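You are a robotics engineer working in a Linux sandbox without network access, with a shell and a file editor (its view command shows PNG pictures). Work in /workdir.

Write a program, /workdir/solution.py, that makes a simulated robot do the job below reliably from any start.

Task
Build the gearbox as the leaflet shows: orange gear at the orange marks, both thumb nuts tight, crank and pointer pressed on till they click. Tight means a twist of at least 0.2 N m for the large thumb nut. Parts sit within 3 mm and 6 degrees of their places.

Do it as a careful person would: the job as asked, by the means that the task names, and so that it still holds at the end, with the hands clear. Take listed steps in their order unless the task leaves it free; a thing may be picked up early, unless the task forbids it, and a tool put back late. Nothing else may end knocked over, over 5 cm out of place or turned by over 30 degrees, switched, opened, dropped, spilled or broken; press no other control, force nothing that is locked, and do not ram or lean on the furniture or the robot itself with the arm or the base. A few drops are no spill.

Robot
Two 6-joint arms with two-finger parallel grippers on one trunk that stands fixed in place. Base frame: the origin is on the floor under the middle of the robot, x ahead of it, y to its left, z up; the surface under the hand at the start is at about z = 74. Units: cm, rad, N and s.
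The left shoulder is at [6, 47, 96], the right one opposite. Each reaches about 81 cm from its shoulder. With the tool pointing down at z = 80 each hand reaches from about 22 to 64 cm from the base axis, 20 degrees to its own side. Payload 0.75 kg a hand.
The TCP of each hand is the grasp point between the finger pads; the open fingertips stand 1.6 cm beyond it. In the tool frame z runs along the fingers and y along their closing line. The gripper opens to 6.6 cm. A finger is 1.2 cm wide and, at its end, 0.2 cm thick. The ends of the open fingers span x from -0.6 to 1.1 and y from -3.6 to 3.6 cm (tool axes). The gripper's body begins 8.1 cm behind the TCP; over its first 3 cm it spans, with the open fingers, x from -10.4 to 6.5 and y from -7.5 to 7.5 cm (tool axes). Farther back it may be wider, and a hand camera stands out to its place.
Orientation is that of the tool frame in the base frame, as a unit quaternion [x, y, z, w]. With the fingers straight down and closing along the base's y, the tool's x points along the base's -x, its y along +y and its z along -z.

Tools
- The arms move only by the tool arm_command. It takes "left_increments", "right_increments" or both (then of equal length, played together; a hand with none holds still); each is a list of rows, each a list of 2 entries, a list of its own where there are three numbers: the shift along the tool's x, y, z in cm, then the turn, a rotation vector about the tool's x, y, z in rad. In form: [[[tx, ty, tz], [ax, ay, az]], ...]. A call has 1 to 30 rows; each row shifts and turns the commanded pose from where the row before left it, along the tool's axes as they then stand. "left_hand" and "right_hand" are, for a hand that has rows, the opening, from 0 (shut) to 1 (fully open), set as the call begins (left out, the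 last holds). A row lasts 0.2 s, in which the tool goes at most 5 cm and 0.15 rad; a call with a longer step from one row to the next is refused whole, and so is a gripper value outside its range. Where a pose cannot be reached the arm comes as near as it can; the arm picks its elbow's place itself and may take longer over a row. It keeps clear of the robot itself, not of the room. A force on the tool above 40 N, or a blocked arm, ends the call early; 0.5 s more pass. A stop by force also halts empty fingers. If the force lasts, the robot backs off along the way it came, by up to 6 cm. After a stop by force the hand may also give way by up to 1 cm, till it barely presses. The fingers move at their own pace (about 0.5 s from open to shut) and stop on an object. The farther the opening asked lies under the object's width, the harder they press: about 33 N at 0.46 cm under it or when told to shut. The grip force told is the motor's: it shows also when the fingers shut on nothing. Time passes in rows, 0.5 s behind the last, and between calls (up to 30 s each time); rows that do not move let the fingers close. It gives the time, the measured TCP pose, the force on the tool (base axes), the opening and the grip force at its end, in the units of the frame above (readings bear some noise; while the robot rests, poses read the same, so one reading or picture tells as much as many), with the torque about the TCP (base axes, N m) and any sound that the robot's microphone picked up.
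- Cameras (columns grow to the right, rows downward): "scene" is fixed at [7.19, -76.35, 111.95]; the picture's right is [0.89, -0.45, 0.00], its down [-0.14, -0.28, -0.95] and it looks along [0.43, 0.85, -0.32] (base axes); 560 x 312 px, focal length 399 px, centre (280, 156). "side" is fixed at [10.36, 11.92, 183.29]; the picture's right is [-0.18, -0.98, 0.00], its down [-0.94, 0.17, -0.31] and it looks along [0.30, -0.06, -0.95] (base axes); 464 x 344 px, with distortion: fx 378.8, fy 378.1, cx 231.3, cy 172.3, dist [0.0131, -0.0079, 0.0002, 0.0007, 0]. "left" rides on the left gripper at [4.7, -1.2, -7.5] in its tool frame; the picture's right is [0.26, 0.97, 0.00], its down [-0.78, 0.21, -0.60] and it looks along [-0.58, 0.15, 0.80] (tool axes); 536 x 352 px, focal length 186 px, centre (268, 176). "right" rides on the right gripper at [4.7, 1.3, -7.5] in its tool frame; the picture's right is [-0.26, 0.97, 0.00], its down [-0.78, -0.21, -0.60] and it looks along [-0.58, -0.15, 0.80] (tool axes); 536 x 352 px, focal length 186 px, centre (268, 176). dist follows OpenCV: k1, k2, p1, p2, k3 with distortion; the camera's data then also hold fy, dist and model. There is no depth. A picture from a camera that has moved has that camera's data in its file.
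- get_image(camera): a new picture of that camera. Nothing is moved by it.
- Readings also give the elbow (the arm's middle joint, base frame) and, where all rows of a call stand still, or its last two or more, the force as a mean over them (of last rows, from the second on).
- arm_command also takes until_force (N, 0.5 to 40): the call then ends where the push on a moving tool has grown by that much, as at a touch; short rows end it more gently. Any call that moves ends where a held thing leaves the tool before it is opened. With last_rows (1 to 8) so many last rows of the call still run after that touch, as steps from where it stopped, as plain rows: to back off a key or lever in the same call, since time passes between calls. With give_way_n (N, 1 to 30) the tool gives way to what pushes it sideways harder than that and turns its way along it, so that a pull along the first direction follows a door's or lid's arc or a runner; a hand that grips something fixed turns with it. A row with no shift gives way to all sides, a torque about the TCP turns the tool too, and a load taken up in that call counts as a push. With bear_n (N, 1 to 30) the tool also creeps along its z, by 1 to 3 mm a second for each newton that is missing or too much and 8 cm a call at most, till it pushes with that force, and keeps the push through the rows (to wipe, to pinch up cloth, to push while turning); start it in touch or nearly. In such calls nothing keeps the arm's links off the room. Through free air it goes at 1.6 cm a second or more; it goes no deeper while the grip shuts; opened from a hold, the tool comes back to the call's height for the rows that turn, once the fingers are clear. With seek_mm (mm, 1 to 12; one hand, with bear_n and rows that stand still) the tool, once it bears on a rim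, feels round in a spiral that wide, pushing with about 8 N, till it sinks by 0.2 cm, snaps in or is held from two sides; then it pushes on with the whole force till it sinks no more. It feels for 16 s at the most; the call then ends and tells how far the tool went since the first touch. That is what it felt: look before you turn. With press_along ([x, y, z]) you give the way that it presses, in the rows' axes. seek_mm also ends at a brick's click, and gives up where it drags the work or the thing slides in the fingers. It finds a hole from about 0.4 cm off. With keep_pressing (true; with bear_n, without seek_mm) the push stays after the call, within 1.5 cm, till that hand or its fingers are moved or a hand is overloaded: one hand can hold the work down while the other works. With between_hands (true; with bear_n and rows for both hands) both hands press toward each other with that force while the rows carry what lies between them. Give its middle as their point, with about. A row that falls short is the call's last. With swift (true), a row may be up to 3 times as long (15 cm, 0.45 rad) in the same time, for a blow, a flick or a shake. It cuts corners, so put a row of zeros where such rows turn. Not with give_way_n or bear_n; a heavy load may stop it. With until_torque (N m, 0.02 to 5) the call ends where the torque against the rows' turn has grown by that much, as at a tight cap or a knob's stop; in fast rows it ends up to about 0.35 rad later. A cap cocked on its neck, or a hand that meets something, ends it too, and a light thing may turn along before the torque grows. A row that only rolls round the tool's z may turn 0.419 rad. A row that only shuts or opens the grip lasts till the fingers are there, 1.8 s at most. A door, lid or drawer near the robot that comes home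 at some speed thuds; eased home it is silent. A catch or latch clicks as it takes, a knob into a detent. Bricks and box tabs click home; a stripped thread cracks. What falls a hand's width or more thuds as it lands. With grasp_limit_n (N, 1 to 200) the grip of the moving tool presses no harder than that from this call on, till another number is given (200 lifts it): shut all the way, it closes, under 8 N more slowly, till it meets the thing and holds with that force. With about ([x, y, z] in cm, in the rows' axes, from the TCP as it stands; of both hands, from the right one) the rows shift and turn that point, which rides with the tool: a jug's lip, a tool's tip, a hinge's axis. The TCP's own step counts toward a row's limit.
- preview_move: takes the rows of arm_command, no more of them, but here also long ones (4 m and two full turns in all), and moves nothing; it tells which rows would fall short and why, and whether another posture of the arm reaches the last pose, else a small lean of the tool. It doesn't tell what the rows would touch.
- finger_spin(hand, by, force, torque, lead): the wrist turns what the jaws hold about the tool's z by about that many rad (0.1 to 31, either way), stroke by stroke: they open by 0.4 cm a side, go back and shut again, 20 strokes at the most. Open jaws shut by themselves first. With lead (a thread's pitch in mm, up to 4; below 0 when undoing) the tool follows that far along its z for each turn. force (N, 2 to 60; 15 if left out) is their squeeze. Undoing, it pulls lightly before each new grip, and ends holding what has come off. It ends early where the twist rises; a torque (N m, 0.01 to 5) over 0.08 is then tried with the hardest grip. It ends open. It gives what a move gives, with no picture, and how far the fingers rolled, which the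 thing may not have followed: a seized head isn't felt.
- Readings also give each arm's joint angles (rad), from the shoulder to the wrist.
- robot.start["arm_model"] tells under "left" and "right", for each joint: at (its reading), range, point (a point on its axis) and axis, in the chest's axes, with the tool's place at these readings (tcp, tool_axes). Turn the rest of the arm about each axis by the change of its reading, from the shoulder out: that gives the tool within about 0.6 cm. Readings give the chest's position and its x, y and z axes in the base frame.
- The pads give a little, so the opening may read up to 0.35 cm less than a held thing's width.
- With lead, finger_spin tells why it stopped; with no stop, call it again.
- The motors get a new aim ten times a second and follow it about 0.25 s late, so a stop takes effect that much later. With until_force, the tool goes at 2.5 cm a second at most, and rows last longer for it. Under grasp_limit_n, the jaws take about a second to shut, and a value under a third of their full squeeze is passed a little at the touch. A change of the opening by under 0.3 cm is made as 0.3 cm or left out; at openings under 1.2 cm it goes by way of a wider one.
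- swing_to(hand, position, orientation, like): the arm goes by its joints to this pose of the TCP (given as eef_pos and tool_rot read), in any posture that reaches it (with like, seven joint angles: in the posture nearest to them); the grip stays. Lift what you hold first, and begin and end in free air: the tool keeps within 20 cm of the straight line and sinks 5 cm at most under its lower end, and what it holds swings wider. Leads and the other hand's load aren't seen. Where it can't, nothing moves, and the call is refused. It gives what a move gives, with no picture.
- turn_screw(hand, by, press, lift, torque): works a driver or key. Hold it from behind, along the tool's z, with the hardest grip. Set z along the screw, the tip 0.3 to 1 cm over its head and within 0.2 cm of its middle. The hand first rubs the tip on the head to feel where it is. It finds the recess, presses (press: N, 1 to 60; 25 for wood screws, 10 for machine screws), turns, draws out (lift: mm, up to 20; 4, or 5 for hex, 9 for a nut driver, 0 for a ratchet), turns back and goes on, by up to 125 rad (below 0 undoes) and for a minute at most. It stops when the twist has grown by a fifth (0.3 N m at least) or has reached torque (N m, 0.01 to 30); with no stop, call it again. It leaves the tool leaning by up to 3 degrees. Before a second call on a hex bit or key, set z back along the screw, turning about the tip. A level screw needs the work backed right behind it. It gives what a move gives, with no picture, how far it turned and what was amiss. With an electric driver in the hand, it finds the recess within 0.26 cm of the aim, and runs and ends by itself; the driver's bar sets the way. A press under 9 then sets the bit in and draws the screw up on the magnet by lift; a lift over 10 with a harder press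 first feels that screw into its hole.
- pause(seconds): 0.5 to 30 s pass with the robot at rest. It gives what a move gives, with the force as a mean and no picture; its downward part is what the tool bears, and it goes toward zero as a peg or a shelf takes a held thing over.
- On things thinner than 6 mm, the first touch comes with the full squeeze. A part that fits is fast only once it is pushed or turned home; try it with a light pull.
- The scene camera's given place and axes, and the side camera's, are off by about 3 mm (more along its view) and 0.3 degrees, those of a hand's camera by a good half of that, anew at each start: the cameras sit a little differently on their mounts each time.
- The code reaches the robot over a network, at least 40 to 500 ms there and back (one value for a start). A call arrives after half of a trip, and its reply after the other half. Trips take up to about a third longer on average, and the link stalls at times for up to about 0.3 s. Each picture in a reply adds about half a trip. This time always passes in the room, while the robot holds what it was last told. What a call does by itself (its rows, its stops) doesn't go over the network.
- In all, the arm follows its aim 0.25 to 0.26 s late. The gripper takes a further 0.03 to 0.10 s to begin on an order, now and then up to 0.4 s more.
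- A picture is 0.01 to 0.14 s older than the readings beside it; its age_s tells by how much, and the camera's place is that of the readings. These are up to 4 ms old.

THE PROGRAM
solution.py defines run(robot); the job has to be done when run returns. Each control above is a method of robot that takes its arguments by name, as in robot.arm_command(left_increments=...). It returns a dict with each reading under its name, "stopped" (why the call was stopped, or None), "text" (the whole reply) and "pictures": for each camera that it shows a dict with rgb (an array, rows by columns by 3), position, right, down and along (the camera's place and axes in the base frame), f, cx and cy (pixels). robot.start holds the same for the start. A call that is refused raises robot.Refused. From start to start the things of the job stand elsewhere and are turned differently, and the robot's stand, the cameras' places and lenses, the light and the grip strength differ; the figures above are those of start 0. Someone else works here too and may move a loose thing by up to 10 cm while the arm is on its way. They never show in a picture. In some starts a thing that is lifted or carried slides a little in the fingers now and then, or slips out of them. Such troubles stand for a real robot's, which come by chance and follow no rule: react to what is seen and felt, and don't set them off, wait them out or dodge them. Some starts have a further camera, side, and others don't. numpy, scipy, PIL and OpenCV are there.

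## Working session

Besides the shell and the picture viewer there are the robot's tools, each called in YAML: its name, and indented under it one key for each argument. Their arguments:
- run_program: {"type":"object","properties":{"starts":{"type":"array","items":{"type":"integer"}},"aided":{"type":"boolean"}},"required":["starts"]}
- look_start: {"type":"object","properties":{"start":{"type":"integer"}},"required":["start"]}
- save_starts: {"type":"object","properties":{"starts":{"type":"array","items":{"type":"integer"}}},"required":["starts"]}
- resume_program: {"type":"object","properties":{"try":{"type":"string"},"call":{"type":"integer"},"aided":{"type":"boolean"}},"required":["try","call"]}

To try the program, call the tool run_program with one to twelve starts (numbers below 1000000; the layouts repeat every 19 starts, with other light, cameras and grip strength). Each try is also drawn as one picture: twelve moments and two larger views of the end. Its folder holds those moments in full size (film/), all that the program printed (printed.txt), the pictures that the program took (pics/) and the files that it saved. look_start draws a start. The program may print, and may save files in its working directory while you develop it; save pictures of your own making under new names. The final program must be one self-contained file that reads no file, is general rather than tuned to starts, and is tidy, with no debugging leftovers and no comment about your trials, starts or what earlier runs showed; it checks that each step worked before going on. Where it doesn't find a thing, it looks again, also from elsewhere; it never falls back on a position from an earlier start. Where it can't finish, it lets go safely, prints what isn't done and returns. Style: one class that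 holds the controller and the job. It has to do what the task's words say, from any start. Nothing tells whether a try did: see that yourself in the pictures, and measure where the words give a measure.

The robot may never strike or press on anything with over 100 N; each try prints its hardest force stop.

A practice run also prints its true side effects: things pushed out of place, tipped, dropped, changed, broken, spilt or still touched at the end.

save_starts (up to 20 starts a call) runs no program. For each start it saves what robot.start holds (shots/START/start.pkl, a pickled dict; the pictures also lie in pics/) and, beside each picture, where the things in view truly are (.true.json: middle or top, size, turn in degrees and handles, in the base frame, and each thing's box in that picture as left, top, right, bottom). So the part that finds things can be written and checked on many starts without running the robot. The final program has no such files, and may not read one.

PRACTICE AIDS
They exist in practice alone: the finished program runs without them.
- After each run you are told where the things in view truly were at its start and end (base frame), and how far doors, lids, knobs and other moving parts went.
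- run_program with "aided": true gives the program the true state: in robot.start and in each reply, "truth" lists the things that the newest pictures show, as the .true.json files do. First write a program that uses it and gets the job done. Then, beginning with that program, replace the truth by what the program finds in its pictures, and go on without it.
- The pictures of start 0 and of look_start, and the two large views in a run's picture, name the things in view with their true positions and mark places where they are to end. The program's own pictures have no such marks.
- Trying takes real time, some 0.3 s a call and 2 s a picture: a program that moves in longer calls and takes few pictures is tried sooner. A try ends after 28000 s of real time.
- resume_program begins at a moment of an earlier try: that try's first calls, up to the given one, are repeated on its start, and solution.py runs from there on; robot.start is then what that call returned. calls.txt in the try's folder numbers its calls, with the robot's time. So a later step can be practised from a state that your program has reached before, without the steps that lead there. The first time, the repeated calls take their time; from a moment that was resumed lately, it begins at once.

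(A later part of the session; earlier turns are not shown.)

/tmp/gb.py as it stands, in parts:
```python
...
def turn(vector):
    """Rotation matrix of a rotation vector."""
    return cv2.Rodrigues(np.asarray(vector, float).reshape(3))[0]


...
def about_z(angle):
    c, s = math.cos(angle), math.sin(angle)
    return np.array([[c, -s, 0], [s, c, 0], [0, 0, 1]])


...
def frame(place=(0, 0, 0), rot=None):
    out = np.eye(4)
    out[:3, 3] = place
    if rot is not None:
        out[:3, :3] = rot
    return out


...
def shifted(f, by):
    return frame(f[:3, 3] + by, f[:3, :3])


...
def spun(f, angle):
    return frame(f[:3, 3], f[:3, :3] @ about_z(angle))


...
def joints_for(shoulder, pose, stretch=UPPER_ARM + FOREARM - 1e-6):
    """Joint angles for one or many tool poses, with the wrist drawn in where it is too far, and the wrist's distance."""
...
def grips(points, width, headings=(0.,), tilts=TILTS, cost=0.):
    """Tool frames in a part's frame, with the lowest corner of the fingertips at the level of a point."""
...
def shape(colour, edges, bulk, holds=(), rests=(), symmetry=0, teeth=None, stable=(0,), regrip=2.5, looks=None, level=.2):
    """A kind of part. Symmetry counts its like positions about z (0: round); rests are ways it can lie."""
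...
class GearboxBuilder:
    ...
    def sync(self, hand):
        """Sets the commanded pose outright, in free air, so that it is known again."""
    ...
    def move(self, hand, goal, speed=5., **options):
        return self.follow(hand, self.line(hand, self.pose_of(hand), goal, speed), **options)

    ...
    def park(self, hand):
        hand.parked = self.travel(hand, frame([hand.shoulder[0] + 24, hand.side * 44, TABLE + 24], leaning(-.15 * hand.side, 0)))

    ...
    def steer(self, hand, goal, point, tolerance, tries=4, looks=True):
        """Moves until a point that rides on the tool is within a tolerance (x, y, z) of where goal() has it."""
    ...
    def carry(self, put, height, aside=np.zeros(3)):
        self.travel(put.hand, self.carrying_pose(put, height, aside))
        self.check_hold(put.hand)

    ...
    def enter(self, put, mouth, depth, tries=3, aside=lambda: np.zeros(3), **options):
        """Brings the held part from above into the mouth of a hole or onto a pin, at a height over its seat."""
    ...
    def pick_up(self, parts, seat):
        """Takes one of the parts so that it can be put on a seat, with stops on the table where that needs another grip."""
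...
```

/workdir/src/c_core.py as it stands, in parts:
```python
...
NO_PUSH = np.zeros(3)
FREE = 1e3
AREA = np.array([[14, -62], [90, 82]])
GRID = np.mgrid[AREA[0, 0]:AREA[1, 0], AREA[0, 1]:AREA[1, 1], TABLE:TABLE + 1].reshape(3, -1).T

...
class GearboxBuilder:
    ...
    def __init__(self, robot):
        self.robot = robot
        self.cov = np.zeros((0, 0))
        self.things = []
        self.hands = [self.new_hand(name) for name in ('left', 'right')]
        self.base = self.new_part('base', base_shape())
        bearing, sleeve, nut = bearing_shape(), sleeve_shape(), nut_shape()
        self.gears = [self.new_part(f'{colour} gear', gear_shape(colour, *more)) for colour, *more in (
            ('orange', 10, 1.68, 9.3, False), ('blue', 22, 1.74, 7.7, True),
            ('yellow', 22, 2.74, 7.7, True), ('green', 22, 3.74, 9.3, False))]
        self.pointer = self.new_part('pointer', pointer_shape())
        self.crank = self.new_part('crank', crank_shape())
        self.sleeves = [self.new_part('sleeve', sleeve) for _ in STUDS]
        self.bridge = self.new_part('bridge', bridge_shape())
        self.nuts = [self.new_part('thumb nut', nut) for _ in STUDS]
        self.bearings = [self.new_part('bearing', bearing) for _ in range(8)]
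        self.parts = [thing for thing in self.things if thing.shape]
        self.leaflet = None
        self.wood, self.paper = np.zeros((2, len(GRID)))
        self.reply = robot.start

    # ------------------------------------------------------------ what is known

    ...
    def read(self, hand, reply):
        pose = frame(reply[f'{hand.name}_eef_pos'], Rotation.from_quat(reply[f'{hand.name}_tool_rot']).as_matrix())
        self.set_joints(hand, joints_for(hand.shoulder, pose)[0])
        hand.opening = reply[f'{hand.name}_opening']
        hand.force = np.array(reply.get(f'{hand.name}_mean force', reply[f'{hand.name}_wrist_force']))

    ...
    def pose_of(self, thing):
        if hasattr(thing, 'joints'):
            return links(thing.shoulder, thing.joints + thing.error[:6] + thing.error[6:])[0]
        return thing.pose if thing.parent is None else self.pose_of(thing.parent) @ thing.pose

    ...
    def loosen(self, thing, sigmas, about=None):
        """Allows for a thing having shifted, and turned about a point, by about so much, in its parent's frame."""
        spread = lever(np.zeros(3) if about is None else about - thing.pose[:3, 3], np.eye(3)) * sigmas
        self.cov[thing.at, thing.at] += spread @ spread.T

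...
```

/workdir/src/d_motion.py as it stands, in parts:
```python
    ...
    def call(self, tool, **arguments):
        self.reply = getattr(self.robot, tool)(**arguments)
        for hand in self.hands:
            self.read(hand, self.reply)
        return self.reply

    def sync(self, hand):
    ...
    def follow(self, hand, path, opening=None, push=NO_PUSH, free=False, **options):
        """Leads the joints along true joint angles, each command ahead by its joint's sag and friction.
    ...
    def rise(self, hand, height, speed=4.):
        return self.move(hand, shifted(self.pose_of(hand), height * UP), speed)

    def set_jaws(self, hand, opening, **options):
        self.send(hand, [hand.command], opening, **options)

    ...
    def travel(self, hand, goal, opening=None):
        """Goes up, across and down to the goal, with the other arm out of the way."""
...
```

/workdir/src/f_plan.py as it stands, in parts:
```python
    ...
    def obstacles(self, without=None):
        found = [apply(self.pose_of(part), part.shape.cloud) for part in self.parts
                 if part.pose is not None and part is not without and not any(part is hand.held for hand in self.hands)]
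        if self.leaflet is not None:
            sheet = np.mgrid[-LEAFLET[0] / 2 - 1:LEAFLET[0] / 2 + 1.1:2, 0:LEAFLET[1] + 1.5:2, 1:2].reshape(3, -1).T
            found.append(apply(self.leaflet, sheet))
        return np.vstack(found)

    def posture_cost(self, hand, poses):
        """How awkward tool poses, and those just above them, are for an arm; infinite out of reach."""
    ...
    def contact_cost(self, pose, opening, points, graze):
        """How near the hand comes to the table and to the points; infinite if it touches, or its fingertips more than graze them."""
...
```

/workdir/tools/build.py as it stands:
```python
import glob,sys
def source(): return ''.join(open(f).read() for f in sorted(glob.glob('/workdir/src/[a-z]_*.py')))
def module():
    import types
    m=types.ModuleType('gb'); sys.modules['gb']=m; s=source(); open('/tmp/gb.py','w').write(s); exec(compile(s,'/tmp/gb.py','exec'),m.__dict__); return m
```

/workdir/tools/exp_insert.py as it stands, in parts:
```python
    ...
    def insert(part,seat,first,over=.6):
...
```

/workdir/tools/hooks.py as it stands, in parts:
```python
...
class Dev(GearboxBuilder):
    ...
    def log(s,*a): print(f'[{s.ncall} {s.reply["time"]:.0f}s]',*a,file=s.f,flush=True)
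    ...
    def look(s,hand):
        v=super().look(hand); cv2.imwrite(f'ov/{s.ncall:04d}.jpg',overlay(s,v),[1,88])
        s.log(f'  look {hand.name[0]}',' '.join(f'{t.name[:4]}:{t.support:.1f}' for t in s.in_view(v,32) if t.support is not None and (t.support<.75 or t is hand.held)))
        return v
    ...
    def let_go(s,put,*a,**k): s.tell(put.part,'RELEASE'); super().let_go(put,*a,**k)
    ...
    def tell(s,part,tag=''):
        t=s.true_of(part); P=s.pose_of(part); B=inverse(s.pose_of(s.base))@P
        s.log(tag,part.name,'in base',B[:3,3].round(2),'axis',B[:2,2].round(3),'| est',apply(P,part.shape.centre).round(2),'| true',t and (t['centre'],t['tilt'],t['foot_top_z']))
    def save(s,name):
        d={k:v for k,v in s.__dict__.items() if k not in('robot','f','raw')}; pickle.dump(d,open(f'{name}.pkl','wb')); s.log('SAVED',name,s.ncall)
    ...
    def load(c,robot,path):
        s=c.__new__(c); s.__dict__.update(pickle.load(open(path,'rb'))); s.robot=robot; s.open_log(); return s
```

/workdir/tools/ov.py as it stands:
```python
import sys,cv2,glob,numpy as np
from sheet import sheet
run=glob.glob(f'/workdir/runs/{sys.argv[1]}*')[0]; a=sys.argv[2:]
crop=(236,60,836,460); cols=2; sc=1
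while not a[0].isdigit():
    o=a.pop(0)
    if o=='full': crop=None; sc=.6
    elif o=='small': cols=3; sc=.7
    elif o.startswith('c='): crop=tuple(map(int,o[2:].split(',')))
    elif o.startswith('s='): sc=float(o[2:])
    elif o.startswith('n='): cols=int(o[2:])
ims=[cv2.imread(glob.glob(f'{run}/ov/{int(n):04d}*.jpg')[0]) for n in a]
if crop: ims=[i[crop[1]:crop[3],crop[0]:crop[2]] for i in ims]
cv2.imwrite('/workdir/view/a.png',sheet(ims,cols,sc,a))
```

```bash
cd /workdir; cat tools/off.py tools/sv.py tools/t_vote.py tools/sheet.py; ls start0/pics shots | head -60; tail -80 runs/020_start47/log.txt
```

```text
import sys,time,pickle,glob; sys.path.insert(0,'/workdir/tools')
import build; gb=build.module(); from gb import *
from sheet import sheet
import dev
np.set_printoptions(precision=3,suppress=True,linewidth=200)
def tpose(t,shape):
    z=t['foot_top_z'][0]; return frame([*t['centre'][:2],z],about_z(np.radians(t['yaw'])))
def groups(b): return {'gearbox base':[b.base],'red-sealed bearing':b.bearings,'pillar sleeve':b.sleeves,'bearing bridge':[b.bridge],'large thumb nut':b.nuts,'hand crank':[b.crank],'pointer cap':[b.pointer],**{g.name+' shaft':[g] for g in b.gears}}
def from_truth(b,T,sig=(.3,.3,.05,.005,.005,.03)):
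    for name,L in groups(b).items():
        for th,t in zip(L,[t for t in T if t['name']==name]):
            if t['tilt']<5: b.assume(th,tpose(t,th.shape),sig if th is not b.base else (.05,.05,.01,.001,.001,.006))
def overlay(b,view,things=None,scale=2,crop=None):
    im=cv2.resize((255*np.clip(view.rgb[...,::-1]/255,0,1)**.8).astype(np.uint8),None,fx=scale,fy=scale,interpolation=cv2.INTER_CUBIC)
    seen=b.in_view(view); tc=inverse(b.pose_of(view.hand.camera))
    for t in things or seen:
        s=b.visible_outline(view,t,seen)
        if not len(s.points): continue
        px=project(view,apply(tc@b.pose_of(t),s.points)); col=(255,255,0) if t.support is None else (0,255,0) if t.support>.6 else (0,0,255)
        if 'green' in t.name and col[0]==col[2]==0: col=(255,0,255)
        for p in px: cv2.circle(im,tuple(np.round((p+.5)*scale*8-4).astype(int)),5,col,-1,cv2.LINE_AA,3)
    return im if crop is None else im[crop[1]*scale:crop[3]*scale,crop[0]*scale:crop[2]*scale]
class Fake:
    def __init__(s,start): s.start=start
    def get_image(s,camera): return {'pictures':{camera:s.pic}}
from off import *
def survey(n):
    d=pickle.load(open(glob.glob(f'/workdir/runs/01[45]_start{n}/survey.pkl')[-1],'rb')); rb=Fake(d['start']); b=GearboxBuilder(rb); return d,rb,b
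def shot(b,rb,s):
    for h in b.hands: b.read(h,s['reply'])
    rb.pic=s['pic']; return b.photograph([h for h in b.hands if h.name==s['hand']][0])
def all_truth(d):
    T={}
    for s in d['shots']:
        for t in s['truth']: T[t['name'],tuple(np.round(np.array(t['centre'])/2))]=t
    return list(T.values())
def true_err(b,T,part):
    name=[n for n,L in groups(b).items() if any(p is part for p in L)]
    c=apply(b.pose_of(part),part.shape.centre)
    if not name: return f'{c.round(1)}t{np.degrees(tilt_of(part.pose)):.0f}'
    t=min([t for t in T if t['name']==name[0]],key=lambda t:np.linalg.norm(c-t['centre'])); e=c-t['centre']
    if part is b.base: e[2]=0
    dt=np.degrees(tilt_of(part.pose))-t['tilt']
    return f'{np.linalg.norm(e):.1f}'+(f'/t{dt:.0f}' if abs(dt)>6 else '')
def replay(n):
    d,rb,b=survey(n); V=[]
    for s in d['shots']:
        v=shot(b,rb,s)
        if s['tag']=='mount': b.fit_mount(v); continue
        if s['tag']=='find':
            f=b.recognise([v],b.base.shape,1.)
            if f:
                if b.base.pose is None: b.assume(b.base,f[0].pose,[4,4,.01,.001,.001,.3])
                b.sight(v,b.base,f[0].pose)
        else:
            b.cov[v.hand.at, v.hand.at][6:, 6:] += np.diag(np.square(.25 * JOINT_WANDER)); b.correct(v,b.in_view(v,32.)); b.map_table(v)
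            if s['tag']=='cal': b.find_leaflet()
        V.append(v)
    return d,rb,b,V
from sv import *
n=int(sys.argv[1]); d,rb,b,V=replay(n); T=all_truth(d)
name=sys.argv[2]; part=groups(b)[name][0]; kind=part.shape
t=[t for t in T if t['name']==name][int(sys.argv[3])]; pose=tpose(t,kind); print(t['centre'])
ims=[]
for k,v in enumerate(V):
    v.blobs=b.blobs(v,kind); r=b.votes(kind,pose,[v],1.)
    c=apply(inverse(v.camera)@pose,kind.centre); px=project(v,c[None])[0]
    if c[2]>5 and -20<px[0]<556 and -20<px[1]<250 and np.linalg.norm(c)<50:
        w=max(2.5*kind.radius*v.f/c[2],30); M=np.c_[np.eye(2)*200/w,100-px*200/w]
        im=np.clip(v.rgb[...,::-1],0,255).astype(np.uint8); im=cv2.warpAffine(im,M,(200,200))
        m=cv2.warpAffine((sum(x.astype(np.uint8) for x in v.masks[kind.colour])*80).astype(np.uint8),M,(200,200),flags=0)
        dr=cv2.warpAffine((paint(v,kind.looks,inverse(v.camera)@pose,v.free.shape)==COLOURS.index(kind.colour)).astype(np.uint8)*255,M,(200,200),flags=0)
        u=cv2.warpAffine((~v.usable).astype(np.uint8)*150,M,(200,200),flags=0)
        o=np.dstack([u,m,dr]); cv2.putText(o,f'{k} '+(f'{r[0][0]:.2f} w{r[0][1]} {"B" if r[0][2] else "-"}' if r else 'none'),(2,14),0,.5,(255,255,255))
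        ims.append(np.hstack([im,o]))
cv2.imwrite('/workdir/view/a.png',sheet(ims[:16],4,1))
import cv2,numpy as np,sys
def sheet(files,cols,scale=1,labels=None):
    ims=[cv2.imread(f) if isinstance(f,str) else f for f in files]
    ims=[cv2.resize(i,None,fx=scale,fy=scale,interpolation=cv2.INTER_CUBIC) for i in ims]
    h=max(i.shape[0] for i in ims); w=max(i.shape[1] for i in ims)
    rows=(len(ims)+cols-1)//cols
    out=np.zeros((rows*h,cols*w,3),np.uint8)
    for k,i in enumerate(ims):
        r,c=divmod(k,cols); out[r*h:r*h+i.shape[0],c*w:c*w+i.shape[1]]=i
        if labels: cv2.putText(out,str(labels[k]),(c*w+5,r*h+20),0,0.6,(0,255,255),2)
    return out
shots:
0
1
10
11
12
13
14
15
16
17
18
2
3
4
5
6
7
8
9

start0/pics:
000_left.json
000_left.png
000_right.json
000_right.png
000_scene.json
000_scene.png
000_side.json
000_side.png
[848 1484s]   move r n=2 err [-0.3 -1.2  1.5] F [-1. -1. 30.] push 21.925122452445734 part [ 6.13 -0.04  7.87] [-0.02  0.01]
[848 1484s]   work 0 0.1
[849 1487s]   move r n=9 err [-0.6 -1.3  0.6] F [ 0. -2. 21.] push 21.925122452445734 part [ 6.14 -0.08  7.89] [-0.02  0.02]
[850 1488s]   move r n=2 err [-0.4 -1.1  1.5] F [ 1.  1. 30.] push 22.0 part [ 6.13 -0.05  7.87] [-0.02  0.02]
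[850 1488s]   work 0 0.1
[851 1490s]   move r n=9 err [-0.7 -1.4  0.5] F [ 0.  0. 21.] push 22.0 part [ 6.16 -0.09  7.89] [-0.02  0.02]
[852 1492s]   move r n=3 err [-1.  -1.8  2.1] F [ 4.  4. 17.] push 22.0 part [ 6.19 -0.11  7.93] [-0.02  0.01]
[852 1492s]   work 0 0.1
[853 1494s]   move r n=9 err [-0.9 -1.8  0.2] F [-1. -2. 20.] push 22.0 part [ 6.2  -0.12  7.92] [-0.02  0.02]
[854 1494s]   look r brid:0.6 bear:1.0
[854 1494s] RELEASE bearing in base [ 6.17 -0.12  8.04] axis [-0.019  0.028] | est [ 44.06 -12.44  82.44] | true ([44.3, -12.4, 82.5], 1, [82.1, 82.9])
[855 1496s]   move r n=2 err [0.7 0.4 0.5] F [ 1.  2. -2.] push 0.0 part [ 6.13 -0.05  8.09] [-0.02  0.02]
[857 1497s]   look r brid:0.7
[857 1497s] BEFORE LEVEL bearing in base [ 6.06 -0.03  8.08] axis [-0.036  0.039] | est [ 44.16 -12.32  82.48] | true ([44.5, -12.3, 82.5], 2, [82.0, 82.9])
[858 1499s]   move r n=3 err [-0.8  0.2 -1.1] F [ 1.  0. -2.] push 0.0 
[860 1501s]   move r n=2 err [ 0.   0.3 -0.5] F [0. 1. 0.] push 0.0 
[861 1501s]   look r brid:0.6
[862 1503s]   move r n=2 err [0.5 0.7 0.3] F [0. 1. 5.] push 2.0 
[863 1504s]   move r n=5 err [-1.3 -1.  -1.9] F [ 6.  6. 24.] push 24.0 
[864 1506s]   move r n=4 err [0.8 1.1 0.8] F [2. 0. 1.] push 2.0 
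[865 1507s]   move r n=2 err [ 0.1 -0.3  0. ] F [ 0.  0. -1.] push 0.0 
[866 1508s]   move r n=3 err [-0.3  0.2 -1.2] F [-3. -4.  0.] push 0.0 
[867 1508s]   look r 
[868 1510s]   move r n=2 err [0.4 1.5 0.1] F [1. 2. 6.] push 2.0 
[869 1512s]   move r n=5 err [-1.3 -0.5 -2.6] F [ 8. 10. 23.] push 24.0 
[870 1513s]   move r n=4 err [0.3 0.4 0.5] F [3. 1. 0.] push 2.0 
[871 1514s]   move r n=2 err [0.1 0.1 2.5] F [ 3.  2. -2.] push 0.0 
[873 1517s]   move r n=3 err [-0.7 -0.5 -0.4] F [-1. -1. -2.] push 0.0 
[874 1517s]   look r 
[874 1517s] DONE 14 in 70 calls bearing in base [6.07 0.01 7.9 ] axis [-0.044  0.027] | est [ 44.08 -12.37  82.29] | true ([44.5, -12.3, 82.2], 4, [81.7, 82.8])
[874 1517s] SAVED s15 874
[874 1517s] === NUT
[874 1517s] TAKE thumb nut right cost 0.01 grip 0.0 final True at [ 48.8 -43.5  75. ] tilt 1
[875 1523s]   move r n=23 err [-1.  -1.7 -0.4] F [1. 0. 0.] push 0.0 
[876 1523s]   look r 
[877 1526s]   move r n=8 err [-0.   1.2 -1.2] F [1. 0. 2.] push 0.0 
[878 1526s]   look r 
[879 1528s]   move r n=3 err [ 0.1 -1.3 -1.3] F [-4.  0.  0.] push 0.0 
[880 1529s]   move r n=2 err [1.  0.3 0.2] F [ 0.  0. -1.] push 0.0 
[881 1529s]   look r 
[883 1532s]   move r n=7 err [ 0.9  0.  -0.2] F [ 0. -0. -2.] push 0.0 part [37.24  4.44  2.9 ] [-0.03  0.  ]
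[884 1532s]   look r thum:1.0
[884 1532s]   in hand [-0.15 -0.01 -0.02] [-0.02  0.  ] open 2.5
[885 1538s]   move r n=22 err [-0.4  1.  -0.2] F [ 0. -1.  2.] push 0.0 part [10.15 -0.06 11.66] [-0.  0.]
[886 1538s]   look r thum:0.9
[887 1540s]   move r n=4 err [ 0.1 -0.1  1.2] F [0. 1. 1.] push 0.0 part [10.21  0.   10.38] [0. 0.]
[888 1540s]   look r thum:0.9
[888 1540s] ABOVE thumb nut in base [10.2   0.01 10.4 ] axis [0.005 0.001] | est [ 44.12 -16.59  85.04] | true ([44.5, -16.5, 85.1], 2, [84.4, 85.8])
[888 1540s] SAVED n0 888
[889 1542s]   move r n=2 err [-0.3 -0.3 -2. ] F [-2. -2.  0.] push 0.0 part [10.23 -0.03 10.01] [-0.  0.]
[890 1543s]   move r n=2 err [ 0.3 -0.   0.9] F [ 4.  4. -1.] push 0.0 part [10.2   0.03 10.09] [ 0. -0.]
[891 1544s]   move r n=3 err [ 0.8  0.5 -0.1] F [0. 0. 3.] push 0.0 part [10.14  0.08  9.79] [ 0.01 -0.01]
[892 1545s]   move r n=2 err [ 1.5  0.7 -0. ] F [-4. -2.  0.] push 0.0 part [10.13  0.15  9.59] [ 0. -0.]
[893 1547s]   move r n=3 err [0.9 0.3 0.1] F [ 3.  3. -0.] push 0.0 part [10.16  0.09  9.41] [ 0. -0.]
[894 1548s]   move r n=2 err [0.9 0.2 0.8] F [ 2.  2. -0.] push 0.0 part [10.17  0.09  9.37] [ 0. -0.]
[895 1548s]   look r thum:0.9
[895 1548s] ON thumb nut in base [10.15  0.07  9.4 ] axis [ 0.006 -0.002] | est [ 44.15 -16.55  84.04] | true ([44.6, -16.4, 84.0], 1, [83.3, 84.7])
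[896 1551s]   move r n=10 err [ 0.7  0.8 -2. ] F [ 5.  5. -1.] push 3.0 part [10.17  0.2   9.21] [ 0.   -0.01]
[897 1551s]   look r thum:0.9
[897 1551s] TURNED thumb nut in base [10.21  0.01  9.24] axis [0.009 0.006] | est [ 44.15 -16.57  83.88] | true ([44.6, -16.5, 83.8], 2, [83.1, 84.5])
[897 1551s] torque [-0.04, -0.05, 0.03] [-0.006 -0.04   0.001  0.001  0.007  0.003]
[897 1551s] RELEASE thumb nut in base [10.21  0.01  9.24] axis [0.009 0.006] | est [ 44.15 -16.57  83.88] | true ([44.6, -16.5, 83.8], 2, [83.1, 84.5])
[898 1553s]   move r n=2 err [0.4 0.3 1.9] F [-0.  1. -2.] push 0.0 part [10.17  0.05  9.43] [0.01 0.01]
[900 1554s]   look r 
[900 1554s] OPEN thumb nut in base [10.15  0.    9.3 ] axis [-0.014 -0.02 ] | est [ 44.11 -16.49  83.94] | true ([44.6, -16.4, 83.5], 0, [82.8, 84.1])
[901 1557s]   move r n=10 err [0.3 1.4 0.7] F [-3. -3.  0.] push 0.0 
[902 1557s]   look r 
[904 1558s]   look r thum:0.8
[904 1558s] opening 2.48
[905 1562s]   move r n=10 err [ 0.2  1.4 -0.1] F [4. 3. 1.] push 3.0 part [10.09  0.09  9.06] [ 0. -0.]
[906 1562s]   look r thum:0.7
[906 1562s] TURNED thumb nut in base [10.16  0.02  9.04] axis [-0.005 -0.007] | est [ 44.14 -16.51  83.68] | true ([44.5, -16.4, 83.5], 0, [82.8, 84.1])
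[906 1562s] torque [-0.26, 0.07, 0.08] [-0.008 -0.039  0.007  0.001 -0.002  0.009]
[906 1562s] RELEASE thumb nut in base [10.16  0.02  9.04] axis [-0.005 -0.007] | est [ 44.14 -16.51  83.68] | true ([44.5, -16.4, 83.5], 0, [82.8, 84.1])
[907 1563s]   move r n=2 err [-0.1 -0.1  0.2] F [-2. -1. -8.] push 0.0 part [10.17  0.01  9.06] [-0.01 -0.01]
[909 1564s]   look r 
[909 1564s] OPEN thumb nut in base [10.19  0.03  8.99] axis [-0.008 -0.01 ] | est [ 44.14 -16.54  83.63] | true ([44.5, -16.4, 83.5], 0, [82.8, 84.1])
[910 1568s]   move r n=10 err [0.6 1.7 1. ] F [-1. -2. -0.] push 0.0 
[911 1568s]   look r 
[912 1569s] LOSE thumb nut
```

View /workdir/start0/pics/000_scene.png

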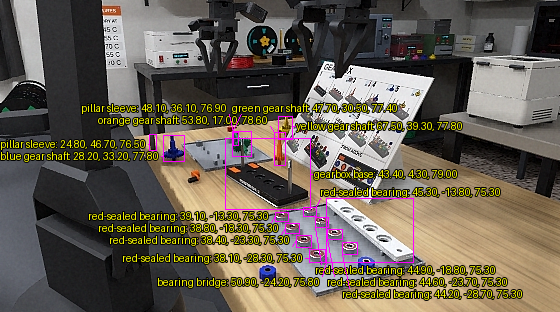

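```bash
cd /workdir; python - <<'E'
import re
p='src/f_plan.py'; s=open(p).read()
s+='''
    def around(self, seat, holds, without=None):
        """For each hand and grip, the tool poses all round a seat's axis, going clockwise, and what each costs."""
        points = self.obstacles(without)
        for hand in self.hands:
            for grip in holds:
                poses = np.array([spun(seat, -angle) @ grip.frame for angle in ROUND])
                costs = self.posture_cost(hand, poses)
                for k in np.flatnonzero(np.isfinite(costs)):
                    costs[k] += self.contact_cost(shifted(poses[k], .4 * UP), grip.width + 1., points, .3)
                yield hand, grip, poses, costs

    def plan_strokes(self, nut, seat):
        """The hand, the grip and the first angle of the longest easy turn about a seat, and the length of that turn."""
        best = -np.inf, None
        for hand, grip, _, costs in self.around(self.pose_of(self.base) @ seat, nut.shape.grips, nut):
            for first in range(len(ROUND)):
                run = np.roll(costs, -first)[:21]
                values = 4 * np.log(ROUND[2:21]) - np.maximum.accumulate(run)[2:]
                if values.max() > best[0]:
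                    best = values.max(), Record(hand=hand, grip=grip, first=ROUND[first], sweep=ROUND[2 + values.argmax()])
        return best[1]
'''
open(p,'w').write(s)
p='src/c_core.py'; s=open(p).read()
s=s.replace("FREE = 1e3\n","FREE = 1e3\nROUND = np.radians(np.arange(0, 360, 10))\n")
s=s.replace("        self.reply = robot.start\n","        self.reply = robot.start\n        self.clicks = 0\n")
open(p,'w').write(s)
p='src/d_motion.py'; s=open(p).read()
s=s.replace("""            self.read(hand, self.reply)
        return self.reply""","""            self.read(hand, self.reply)
        self.clicks += 'click' in str(self.reply.get('heard'))
        return self.reply""")
open(p,'w').write(s)
E
cat > solution.py <<'E'
import sys; sys.path.insert(0,'/workdir/tools')
from hooks import *
def run(robot):
    b=Dev.load(robot,'/workdir/runs/020_start47/s15.pkl'); b.clicks=0
    seat=frame([10.2,0,8.12]); b.log('=== NUT')
    put=b.pick_up(b.nuts,seat); h=put.hand; mouth=1.78; nut=put.part
    b.carry(put,mouth+1.8); b.enter(put,mouth,.7,wiggle=.08)
    b.let_go(put,[.03,.03,.3,.02,.02,0]); b.rise(h,2.5); b.look(h); b.tell(nut,'DROPPED')
    t=time.time(); S=b.plan_strokes(nut,seat); h=S.hand; b.log('strokes',h.name,np.degrees([S.grip.tilt,S.first,S.sweep]),time.time()-t)
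    at=lambda angle,height=0: shifted(b.pose_of(b.base)@spun(seat,-S.first-angle)@S.grip.frame,(height+.15)*UP)
    path=lambda angles,lead=0: joints_for(h.shoulder,np.array([at(a,-lead*a) for a in angles]),STRETCH+.6)[0]
    def twist():
        d=joints_for(h.shoulder,h.command)[0]-h.joints
        return d.round(3), b.reply[h.name+'_torque'], h.opening
    def basetrue():
        t=[t for t in b.truth if t['name']=='gearbox base']; return t and (t[0]['centre'],t[0]['yaw'])
    b.travel(h,at(0,2.5),3.7); b.look(h)
    for k in range(12):
        b.steer(h,lambda:at(0),FINGERTIP,[.15,.15,.12]); b.tell(nut,'STROKE'); b.log('base',basetrue())
        b.set_jaws(h,0); b.log('opening',h.opening)
        n=int(S.sweep/.12)+1
        ok=b.follow(h,path(np.linspace(0,S.sweep,n+1)[1:],.2/6.28),push=-2*UP,until_torque=.15); b.log('twist',twist())
        if not ok: break
        b.set_jaws(h,3.7); b.follow(h,path(np.linspace(S.sweep,0,n+1)[1:])); b.loosen(nut,[.02,.02,.1,.01,.01,0]); b.look(h)
    b.log(b.reply['text'][:600])
    b.look(h); b.tell(nut,'STOPPED'); b.log('base',basetrue())
    b.set_jaws(h,3.7); b.rise(h,2.); b.travel(h,at(0,2.5)); b.look(h); b.steer(h,lambda:at(0),FINGERTIP,[.15,.15,.12]); b.tell(nut,'AGAIN'); b.log('base',basetrue())
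    b.S=S; b.save('n1')
    b.set_jaws(h,0); b.log('opening',h.opening)
    for k in range(12):
        b.follow(h,path([.04*k+.02,.04*k+.04]),push=-4*UP); b.log('twist',twist())
        if k%2: b.look(h); b.log('base',basetrue())
    b.set_jaws(h,3.7); b.rise(h,3.); b.look(h); b.tell(nut,'END')
E
```

```text
(no output)
```

resume_program:
  try: "020_start47"
  call: 874
  aided: true

```text
start 47: the program ran to its end; ended at 1816 s after 163 calls; force stops 0; side effects: none; picture: runs/021_start47/film.png
truly, at the start (base frame, cm): gearbox base middle [45.4, -6.2, 79.0], turned -87.0 degrees; orange gear shaft middle [55.5, 16.7, 79.0], turned -62.0 degrees; blue gear shaft middle [34.4, -2.0, 77.8], turned 96.0 degrees; yellow gear shaft middle [33.2, 23.2, 77.8], turned -67.0 degrees; green gear shaft middle [42.8, 40.7, 78.6], turned -139.0 degrees; red-sealed bearing middle [49.6, -23.3, 75.3], turned -92.0 degrees; red-sealed bearing middle [49.4, -28.3, 75.3], turned -92.0 degrees; red-sealed bearing middle [49.3, -33.2, 75.3], turned -92.0 degrees; red-sealed bearing middle [49.2, -38.2, 75.3], turned -92.0 degrees; red-sealed bearing middle [43.4, -23.1, 75.3], turned -92.0 degrees; red-sealed bearing middle [43.2, -28.1, 75.3], turned -92.0 degrees; red-sealed bearing middle [43.1, -33.1, 75.3], turned -92.0 degrees; red-sealed bearing middle [43.0, -38.1, 75.3], turned -92.0 degrees; bearing bridge middle [55.6, -33.4, 75.8], turned -92.0 degrees; pillar sleeve middle [51.2, 28.1, 76.9], turned -70.0 degrees; pillar sleeve middle [51.6, 42.2, 76.5], turned -120.0 degrees
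truly, at the end (base frame, cm): gearbox base middle [44.9, -6.0, 79.0], turned -86.0 degrees; orange gear shaft middle [44.4, 0.0, 79.6], turned -75.0 degrees; blue gear shaft middle [44.7, -4.1, 78.9], turned 87.0 degrees; yellow gear shaft middle [45.0, -8.1, 78.9], turned -16.0 degrees; green gear shaft middle [45.3, -12.0, 79.7], turned -102.0 degrees; red-sealed bearing middle [44.7, -4.1, 82.2], turned -95.0 degrees; red-sealed bearing middle [45.2, -12.1, 82.0], turned -38.0 degrees; red-sealed bearing middle [44.4, -0.1, 76.0], turned -77.0 degrees; red-sealed bearing middle [44.4, -0.1, 82.0], turned -93.0 degrees; red-sealed bearing middle [45.0, -8.1, 82.0], turned -83.0 degrees; bearing bridge middle [44.9, -6.0, 81.6], turned -86.0 degrees; pillar sleeve middle [44.2, 4.2, 78.6], turned -89.0 degrees; pillar sleeve middle [45.5, -16.2, 78.6], turned 173.0 degrees; large thumb nut middle [45.5, -16.2, 82.9], turned 77.0 degrees; large thumb nut middle [28.0, -38.2, 74.6], turned 20.0 degrees; hand crank middle [34.0, 16.0, 74.9], turned 3.0 degrees
```

```bash
cd /workdir; grep -v "move r\|look r *$" runs/021_start47/log.txt | cut -c1-230 | tail -120; ls runs/021_start47
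```

```text
[900 1561s]   look r gree:0.7 brid:0.4
[900 1561s] STROKE thumb nut in base [10.15  0.01  8.93] axis [ 0.004 -0.002] | est [ 44.29 -16.54  83.57] | true ([44.6, -16.4, 83.5], 0, [82.8, 84.1])
[900 1561s] base ([44.3, -6.2, 79.0], -88.0)
[901 1562s] opening 2.52
[902 1572s] twist (array([-0.007, -0.037, -0.001, -0.   ,  0.004, -0.   ]), [-0.12, 0.16, 0.04], 2.5)
[905 1580s]   look r gree:0.7 brid:0.4
[907 1581s]   look r gree:0.6 brid:0.4
[907 1581s] STROKE thumb nut in base [10.16 -0.01  8.84] axis [ 0.007 -0.002] | est [ 44.32 -16.57  83.48] | true ([44.6, -16.4, 83.4], 0, [82.8, 84.1])
[907 1581s] base ([44.3, -6.2, 79.0], -88.0)
[908 1583s] opening 2.5
[909 1593s] twist (array([-0.008, -0.041,  0.008, -0.001, -0.007,  0.   ]), [0.01, 0.02, 0.06], 2.5)
[912 1601s]   look r gree:0.7 brid:0.4
[914 1602s]   look r gree:0.7 brid:0.4
[916 1604s]   look r gree:0.7 brid:0.7
[918 1606s]   look r gree:0.7 brid:0.6
[920 1607s]   look r gree:0.7 brid:0.7
[920 1607s] STROKE thumb nut in base [10.1  -0.05  8.83] axis [-0.01  -0.005] | est [ 44.36 -16.6   83.47] | true ([44.6, -16.4, 83.4], 0, [82.7, 84.0])
[920 1607s] base ([44.3, -6.2, 79.0], -88.0)
[921 1609s] opening 2.52
[922 1618s] twist (array([-0.01 , -0.041,  0.015, -0.009, -0.019, -0.004]), [0.0, 0.28, 0.05], 2.53)
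[925 1626s]   look r gree:0.6
[927 1628s]   look r gree:0.6
[929 1629s]   look r gree:0.7
[931 1631s]   look r gree:0.7
[933 1633s]   look r gree:0.7
[933 1633s] STROKE thumb nut in base [10.05 -0.08  8.7 ] axis [-0.016 -0.006] | est [ 44.39 -16.62  83.34] | true ([44.7, -16.4, 83.3], 0, [82.6, 83.9])
[933 1633s] base ([44.4, -6.2, 79.0], -88.0)
[934 1634s] opening 2.52
[935 1645s] twist (array([-0.01 , -0.041,  0.016, -0.006, -0.02 , -0.009]), [-0.05, 0.27, 0.03], 2.52)
[938 1653s]   look r gree:0.7
[940 1655s]   look r gree:0.7
[942 1656s]   look r gree:0.7
[944 1658s]   look r gree:0.7
[946 1660s]   look r gree:0.7
[946 1660s] STROKE thumb nut in base [10.03 -0.1   8.58] axis [-0.015 -0.007] | est [ 44.42 -16.64  83.22] | true ([44.7, -16.4, 83.2], 0, [82.6, 83.9])
[946 1660s] base ([44.4, -6.2, 79.0], -88.0)
[947 1661s] opening 2.5
[948 1668s] twist (array([-0.011, -0.045,  0.024, -0.009, -0.025, -0.001]), [0.06, 0.16, 0.05], 2.5)
[951 1676s]   look r gree:0.7
[953 1678s]   look r gree:0.7
[955 1679s]   look r gree:0.7
[959 1683s] STROKE thumb nut in base [10.03 -0.11  8.5 ] axis [-0.018  0.   ] | est [ 44.46 -16.66  83.14] | true ([44.8, -16.4, 83.1], 0, [82.5, 83.8])
[959 1683s] base ([44.4, -6.2, 79.0], -88.0)
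[960 1684s] opening 2.5
[961 1693s] twist (array([-0.014, -0.044,  0.033, -0.005, -0.035, -0.006]), [0.01, 0.04, 0.06], 2.52)
[964 1701s]   look r gree:0.7
[966 1703s]   look r gree:0.7
[970 1706s]   look r gree:0.7
[972 1708s]   look r gree:0.7
[972 1708s] STROKE thumb nut in base [10.02 -0.11  8.41] axis [-0.024 -0.004] | est [ 44.51 -16.66  83.05] | true ([45.0, -16.3, 83.1], 0, [82.4, 83.7])
[972 1708s] base ([44.5, -6.2, 79.0], -88.0)
[973 1710s] opening 2.52
[974 1718s] twist (array([-0.014, -0.046,  0.039, -0.004, -0.043, -0.005]), [0.16, -0.16, 0.07], 2.52)
[979 1728s]   look r gree:0.7
[981 1730s]   look r gree:0.7
[983 1731s]   look r gree:0.7
[985 1733s] STROKE thumb nut in base [10.02 -0.1   8.31] axis [-0.036  0.004] | est [ 44.58 -16.66  82.95] | true ([45.1, -16.3, 83.0], 0, [82.4, 83.7])
[985 1733s] base ([44.6, -6.1, 79.0], -87.0)
[986 1735s] opening 2.5
[987 1744s] twist (array([-0.013, -0.046,  0.038, -0.007, -0.037, -0.005]), [0.09, -0.06, 0.12], 2.5)
[990 1752s]   look r brid:0.7
[992 1754s]   look r brid:0.7
[994 1756s]   look r gree:0.7 brid:0.7
[996 1758s]   look r gree:0.7 brid:0.7
[998 1760s] STROKE thumb nut in base [10.02 -0.08  8.16] axis [-0.047  0.007] | est [ 44.65 -16.64  82.8 ] | true ([45.4, -16.2, 82.9], 0, [82.3, 83.6])
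[998 1760s] base ([44.7, -6.1, 79.0], -86.0)
[999 1762s] opening 0.7
[1000 1772s]   !! arm_command stopped in row 29 (right hand): the held thing left the tool; the commanded pose is now the measured one {'stopped in row 29 (right hand)': 'the held thing left the tool; the commanded pose is now the
[1000 1772s] twist (array([-0.,  0., -0.,  0.,  0.,  0.]), [0.01, -0.02, -0.06], 0.0)
[1000 1772s] time: 1772.0
left_eef_pos: [30.11, 44.22, 97.91]
left_tool_rot: [0.106, 0.994, 0.011, 0.007]
left_wrist_force: [-0.2, -0.3, 0.8]
left_torque: [0.01, 0.0, 0.01]
left_opening: 2.49
left_grasp_force: 0.1
left_joint angles: [0.134, -0.356, 0.0, 2.206, -0.024, 1.276, -0.073]
left_elbow: [1.22, 47.71, 126.2]
right_eef_pos: [46.6, -16.72, 85.3]
right_tool_rot: [0.449, 0.893, 0.019, 0.005]
right_wrist_force: [0.6, 0.3, 0.2]
right_torque: [0.01, -0.02, -0.06]
right_opening: 0.0
right_grasp_force: 23.6
right_joint angles: [0.637, 0.62, 0.0, 1.353, 0.009, 1.131, 1.564]
right_elbow: [23.9, -33.7, 117.0]
r
[1001 1772s]   look r base:0.0 gree:0.0 brid:0.0 thum:0.1 bear:0.0
[1001 1772s] STOPPED thumb nut in base [10.02 -0.08  8.16] axis [-0.047  0.007] | est [ 44.65 -16.64  82.8 ] | true ([45.7, -16.1, 82.9], 0, [82.3, 83.6])
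[1001 1772s] base ([44.9, -5.9, 79.0], -86.0)
[1007 1787s]   look r gree:0.6 brid:0.2 thum:0.2
[1009 1789s]   look r base:0.5 gree:0.7
[1011 1791s]   look r base:0.5 brid:0.7
[1013 1792s]   look r base:0.5 brid:0.7
[1015 1794s]   look r base:0.6 brid:0.7
[1015 1794s] AGAIN thumb nut in base [10.01 -0.07  8.19] axis [-0.043  0.006] | est [ 44.73 -16.64  82.83] | true ([45.7, -16.1, 82.9], 0, [82.3, 83.6])
[1015 1794s] base ([44.9, -5.9, 79.0], -86.0)
[1015 1794s] SAVED n1 1015
[1016 1796s] opening 2.52
[1017 1797s] twist (array([-0.004, -0.002,  0.003,  0.006, -0.   ,  0.001]), [-0.26, 0.15, 0.09], 2.52)
[1018 1798s] twist (array([-0.003, -0.002, -0.008,  0.005, -0.   ,  0.008]), [-0.08, -0.06, 0.05], 2.52)
[1019 1798s] base ([44.9, -6.0, 79.0], -86.0)
[1020 1800s] twist (array([-0.003, -0.002, -0.007,  0.007,  0.004,  0.009]), [-0.12, -0.1, 0.06], 2.52)
[1021 1801s] twist (array([-0.003, -0.002, -0.008,  0.008,  0.006,  0.003]), [-0.15, 0.01, 0.08], 2.52)
[1022 1801s] base ([44.9, -6.0, 79.0], -86.0)
[1023 1802s] twist (array([-0.009, -0.001, -0.01 ,  0.006,  0.008,  0.001]), [-0.15, 0.0, 0.09], 2.52)
[1024 1803s] twist (array([-0.002, -0.003, -0.006,  0.003,  0.004, -0.003]), [0.17, -0.21, 0.05], 2.52)
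[1025 1803s]   look r gree:0.6
[1025 1803s] base ([44.9, -6.0, 79.0], -86.0)
[1026 1805s] twist (array([-0.008, -0.002, -0.01 ,  0.002,  0.008,  0.011]), [-0.12, 0.0, 0.05], 2.52)
[1027 1806s] twist (array([ 0.005, -0.003, -0.008, -0.001,  0.006,  0.008]), [0.21, -0.18, 0.04], 2.52)
[1028 1806s] base ([44.9, -6.0, 79.0], -86.0)
[1029 1808s] twist (array([ 0.003, -0.004, -0.007, -0.   ,  0.005,  0.005]), [0.08, -0.18, 0.06], 2.52)
[1030 1809s] twist (array([ 0.003, -0.006, -0.003,  0.002,  0.   ,  0.011]), [-0.09, -0.03, 0.1], 2.52)
[1031 1809s]   look r gree:0.7
[1031 1809s] base ([44.9, -6.0, 79.0], -86.0)
[1032 1810s] twist (array([-0.002, -0.004, -0.007,  0.001,  0.003,  0.012]), [0.0, -0.2, 0.07], 2.52)
[1033 1812s] twist (array([ 0.003, -0.004, -0.008,  0.   ,  0.005,  0.011]), [0.02, -0.22, 0.08], 2.52)
[1034 1812s] base ([44.9, -6.0, 79.0], -86.0)
[1037 1815s] END thumb nut in base [10.02 -0.06  8.23] axis [-0.037  0.008] | est [ 44.77 -16.64  82.87] | true ([45.5, -16.2, 82.9], 0, [82.3, 83.6])
calls.txt
film
film.png
log.txt
n1.pkl
ov
pics
printed.txt
solution.py
```

```bash
cd /workdir; sed -n '1,200p' runs/021_start47/log.txt | cut -c1-170 | awk 'NR>12 && NR<75'; cd tools; python ov.py 021 full 900 920 972 1001
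```

```text
[885 1537s]   look r brid:0.6 thum:0.9
[886 1539s]   move r n=4 err [-0.1  0.4  0.9] F [ 0. -0.  1.] push 0.0 part [10.16  0.   10.34] [ 0.   -0.01]
[887 1539s]   look r brid:0.5 thum:0.9
[888 1541s]   move r n=3 err [-0.1 -0.2  0. ] F [-2. -2.  0.] push 0.0 part [10.22 -0.01 10.04] [ 0. -0.]
[889 1543s]   move r n=3 err [0.4 0.2 0. ] F [-3. -3.  0.] push 0.0 part [10.18  0.05  9.74] [ 0. -0.]
[890 1544s]   move r n=3 err [ 0.7  0.3 -1.2] F [-3. -2.  1.] push 0.0 part [10.17  0.07  9.32] [0. 0.]
[891 1545s]   move r n=2 err [0.8 0.6 0.4] F [ 5.  3. -0.] push 0.0 part [10.14  0.08  9.24] [ 0. -0.]
[892 1545s]   look r base:0.7 brid:0.4 thum:0.9
[892 1545s] RELEASE thumb nut in base [10.13  0.05  9.26] axis [ 0.003 -0.   ] | est [ 44.25 -16.49  83.9 ] | true ([44.6, -16.4, 83.8], 2, [83.1, 84.5])
[894 1549s]   move r n=6 err [-0.9 -0.7  0.6] F [ 0. -0. -1.] push 0.0 
[895 1549s]   look r brid:0.6
[895 1549s] DROPPED thumb nut in base [10.14  0.07  8.83] axis [-0.    -0.005] | est [ 44.28 -16.49  83.47] | true ([44.6, -16.4, 83.5], 0, [82.8, 84.1])
[895 1549s] strokes right [  0. 130. 200.] 0.7170243263244629
[897 1558s]   move r n=27 err [0.2 1.6 0.8] F [0. 0. 1.] push 0.0 
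[898 1558s]   look r gree:0.7 brid:0.6
[899 1561s]   move r n=6 err [0.2 0.9 0.3] F [1. 1. 1.] push 0.0 
[900 1561s]   look r gree:0.7 brid:0.4
[900 1561s] STROKE thumb nut in base [10.15  0.01  8.93] axis [ 0.004 -0.002] | est [ 44.29 -16.54  83.57] | true ([44.6, -16.4, 83.5], 0, [82.8, 84.1])
[900 1561s] base ([44.3, -6.2, 79.0], -88.0)
[901 1562s] opening 2.52
[902 1572s]   move r n=30 err [-0.3  1.1  0.3] F [ 4.  5. -1.] push 2.0 
[902 1572s] twist (array([-0.007, -0.037, -0.001, -0.   ,  0.004, -0.   ]), [-0.12, 0.16, 0.04], 2.5)
[904 1580s]   move r n=30 err [1.2 1.7 1.9] F [ 4.  3. -0.] push 0.0 
[905 1580s]   look r gree:0.7 brid:0.4
[906 1581s]   move r n=2 err [ 0.4 -0.2  0.7] F [ 0. -0.  2.] push 0.0 
[907 1581s]   look r gree:0.6 brid:0.4
[907 1581s] STROKE thumb nut in base [10.16 -0.01  8.84] axis [ 0.007 -0.002] | est [ 44.32 -16.57  83.48] | true ([44.6, -16.4, 83.4], 0, [82.8, 84.1])
[907 1581s] base ([44.3, -6.2, 79.0], -88.0)
[908 1583s] opening 2.5
[909 1593s]   move r n=30 err [-0.6  1.5  0.4] F [2. 4. 0.] push 2.0 
[909 1593s] twist (array([-0.008, -0.041,  0.008, -0.001, -0.007,  0.   ]), [0.01, 0.02, 0.06], 2.5)
[911 1601s]   move r n=30 err [0.3 2.8 4. ] F [ 4.  2. -1.] push 0.0 
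[912 1601s]   look r gree:0.7 brid:0.4
[913 1602s]   move r n=2 err [-0.2  1.   1. ] F [-1. -0.  0.] push 0.0 
[914 1602s]   look r gree:0.7 brid:0.4
[915 1604s]   move r n=2 err [-1.3  0.1  2. ] F [ 2.  2. -2.] push 0.0 
[916 1604s]   look r gree:0.7 brid:0.7
[917 1606s]   move r n=2 err [0.4 1.  2.6] F [-1. -0.  1.] push 0.0 
[918 1606s]   look r gree:0.7 brid:0.6
[919 1607s]   move r n=2 err [0.2 0.9 2.2] F [ 2.  1. -0.] push 0.0 
[920 1607s]   look r gree:0.7 brid:0.7
[920 1607s] STROKE thumb nut in base [10.1  -0.05  8.83] axis [-0.01  -0.005] | est [ 44.36 -16.6   83.47] | true ([44.6, -16.4, 83.4], 0, [82.7, 84.0])
[920 1607s] base ([44.3, -6.2, 79.0], -88.0)
[921 1609s] opening 2.52
[922 1618s]   move r n=30 err [-1.6  2.9  2. ] F [1. 2. 1.] push 2.0 
[922 1618s] twist (array([-0.01 , -0.041,  0.015, -0.009, -0.019, -0.004]), [0.0, 0.28, 0.05], 2.53)
[924 1626s]   move r n=30 err [1.3 2.8 4.7] F [ 4.  3. -1.] push 0.0 
[925 1626s]   look r gree:0.6
[926 1628s]   move r n=2 err [1.3 2.2 4. ] F [ 2.  1. -0.] push 0.0 
[927 1628s]   look r gree:0.6
[928 1629s]   move r n=2 err [-0.   1.5  3.7] F [-0. -0. -1.] push 0.0 
[929 1629s]   look r gree:0.7
[930 1631s]   move r n=2 err [-0.1  2.2  2.2] F [1. 2. 1.] push 0.0 
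[931 1631s]   look r gree:0.7
[932 1633s]   move r n=2 err [-1.2  1.5  1.7] F [1. 2. 0.] push 0.0 
[933 1633s]   look r gree:0.7
[933 1633s] STROKE thumb nut in base [10.05 -0.08  8.7 ] axis [-0.016 -0.006] | est [ 44.39 -16.62  83.34] | true ([44.7, -16.4, 83.3], 0, [82.6, 83.9])
[933 1633s] base ([44.4, -6.2, 79.0], -88.0)
[934 1634s] opening 2.52
[935 1645s]   move r n=30 err [-1.4  2.2  1.7] F [2. 3. 1.] push 2.0 
[935 1645s] twist (array([-0.01 , -0.041,  0.016, -0.006, -0.02 , -0.009]), [-0.05, 0.27, 0.03], 2.52)
[937 1653s]   move r n=30 err [0.8 4.2 5.3] F [2. 3. 0.] push 0.0 
```

View /workdir/view/a.png

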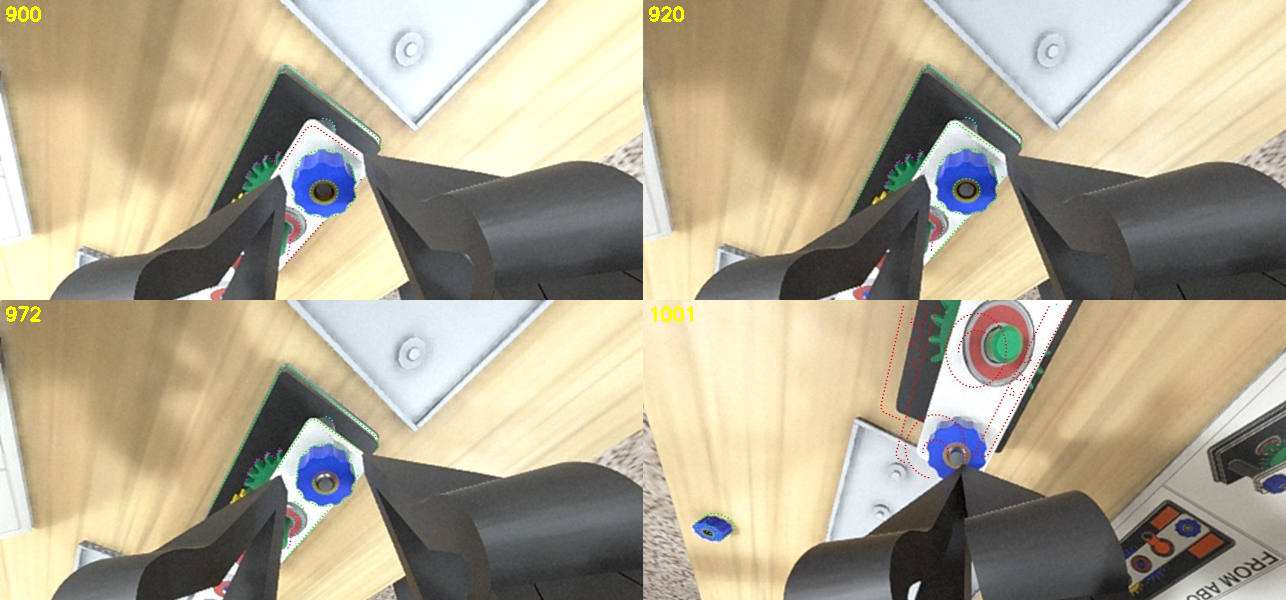

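```bash
cd /workdir; cat > solution.py <<'E'
import sys; sys.path.insert(0,'/workdir/tools')
from hooks import *
def run(robot):
    b=Dev(robot); h=b.hands[1]; b.park(b.hands[0])
    seat=frame([44,-17,88],about_z(-1.53)); g=b.nuts[0].shape.grips[0]
    at=lambda angle,height=0: shifted(spun(seat,-2.27-angle)@g.frame,height*UP)
    path=lambda angles,lead=0: joints_for(h.shoulder,np.array([at(a,-lead*a) for a in angles]),STRETCH+.6)[0]
    b.travel(h,at(0),3.7)
    for name,opt,jaws,lead,push in (('plain',{},False,.03,2),('torque',{'until_torque':.15},False,.03,2),('torque nolead',{'until_torque':.15},False,0,0),('jaws',{},True,.03,2)):
        b.log('====',name); b.sync(h); b.move(h,at(0))
        for k in range(3):
            if jaws: b.set_jaws(h,0)
            b.follow(h,path(np.linspace(0,3.5,31)[1:],lead),push=-push*UP,**opt)
            if jaws: b.set_jaws(h,3.7)
            b.follow(h,path(np.linspace(3.5,0,31)[1:]))
E
```

```text
(no output)
```

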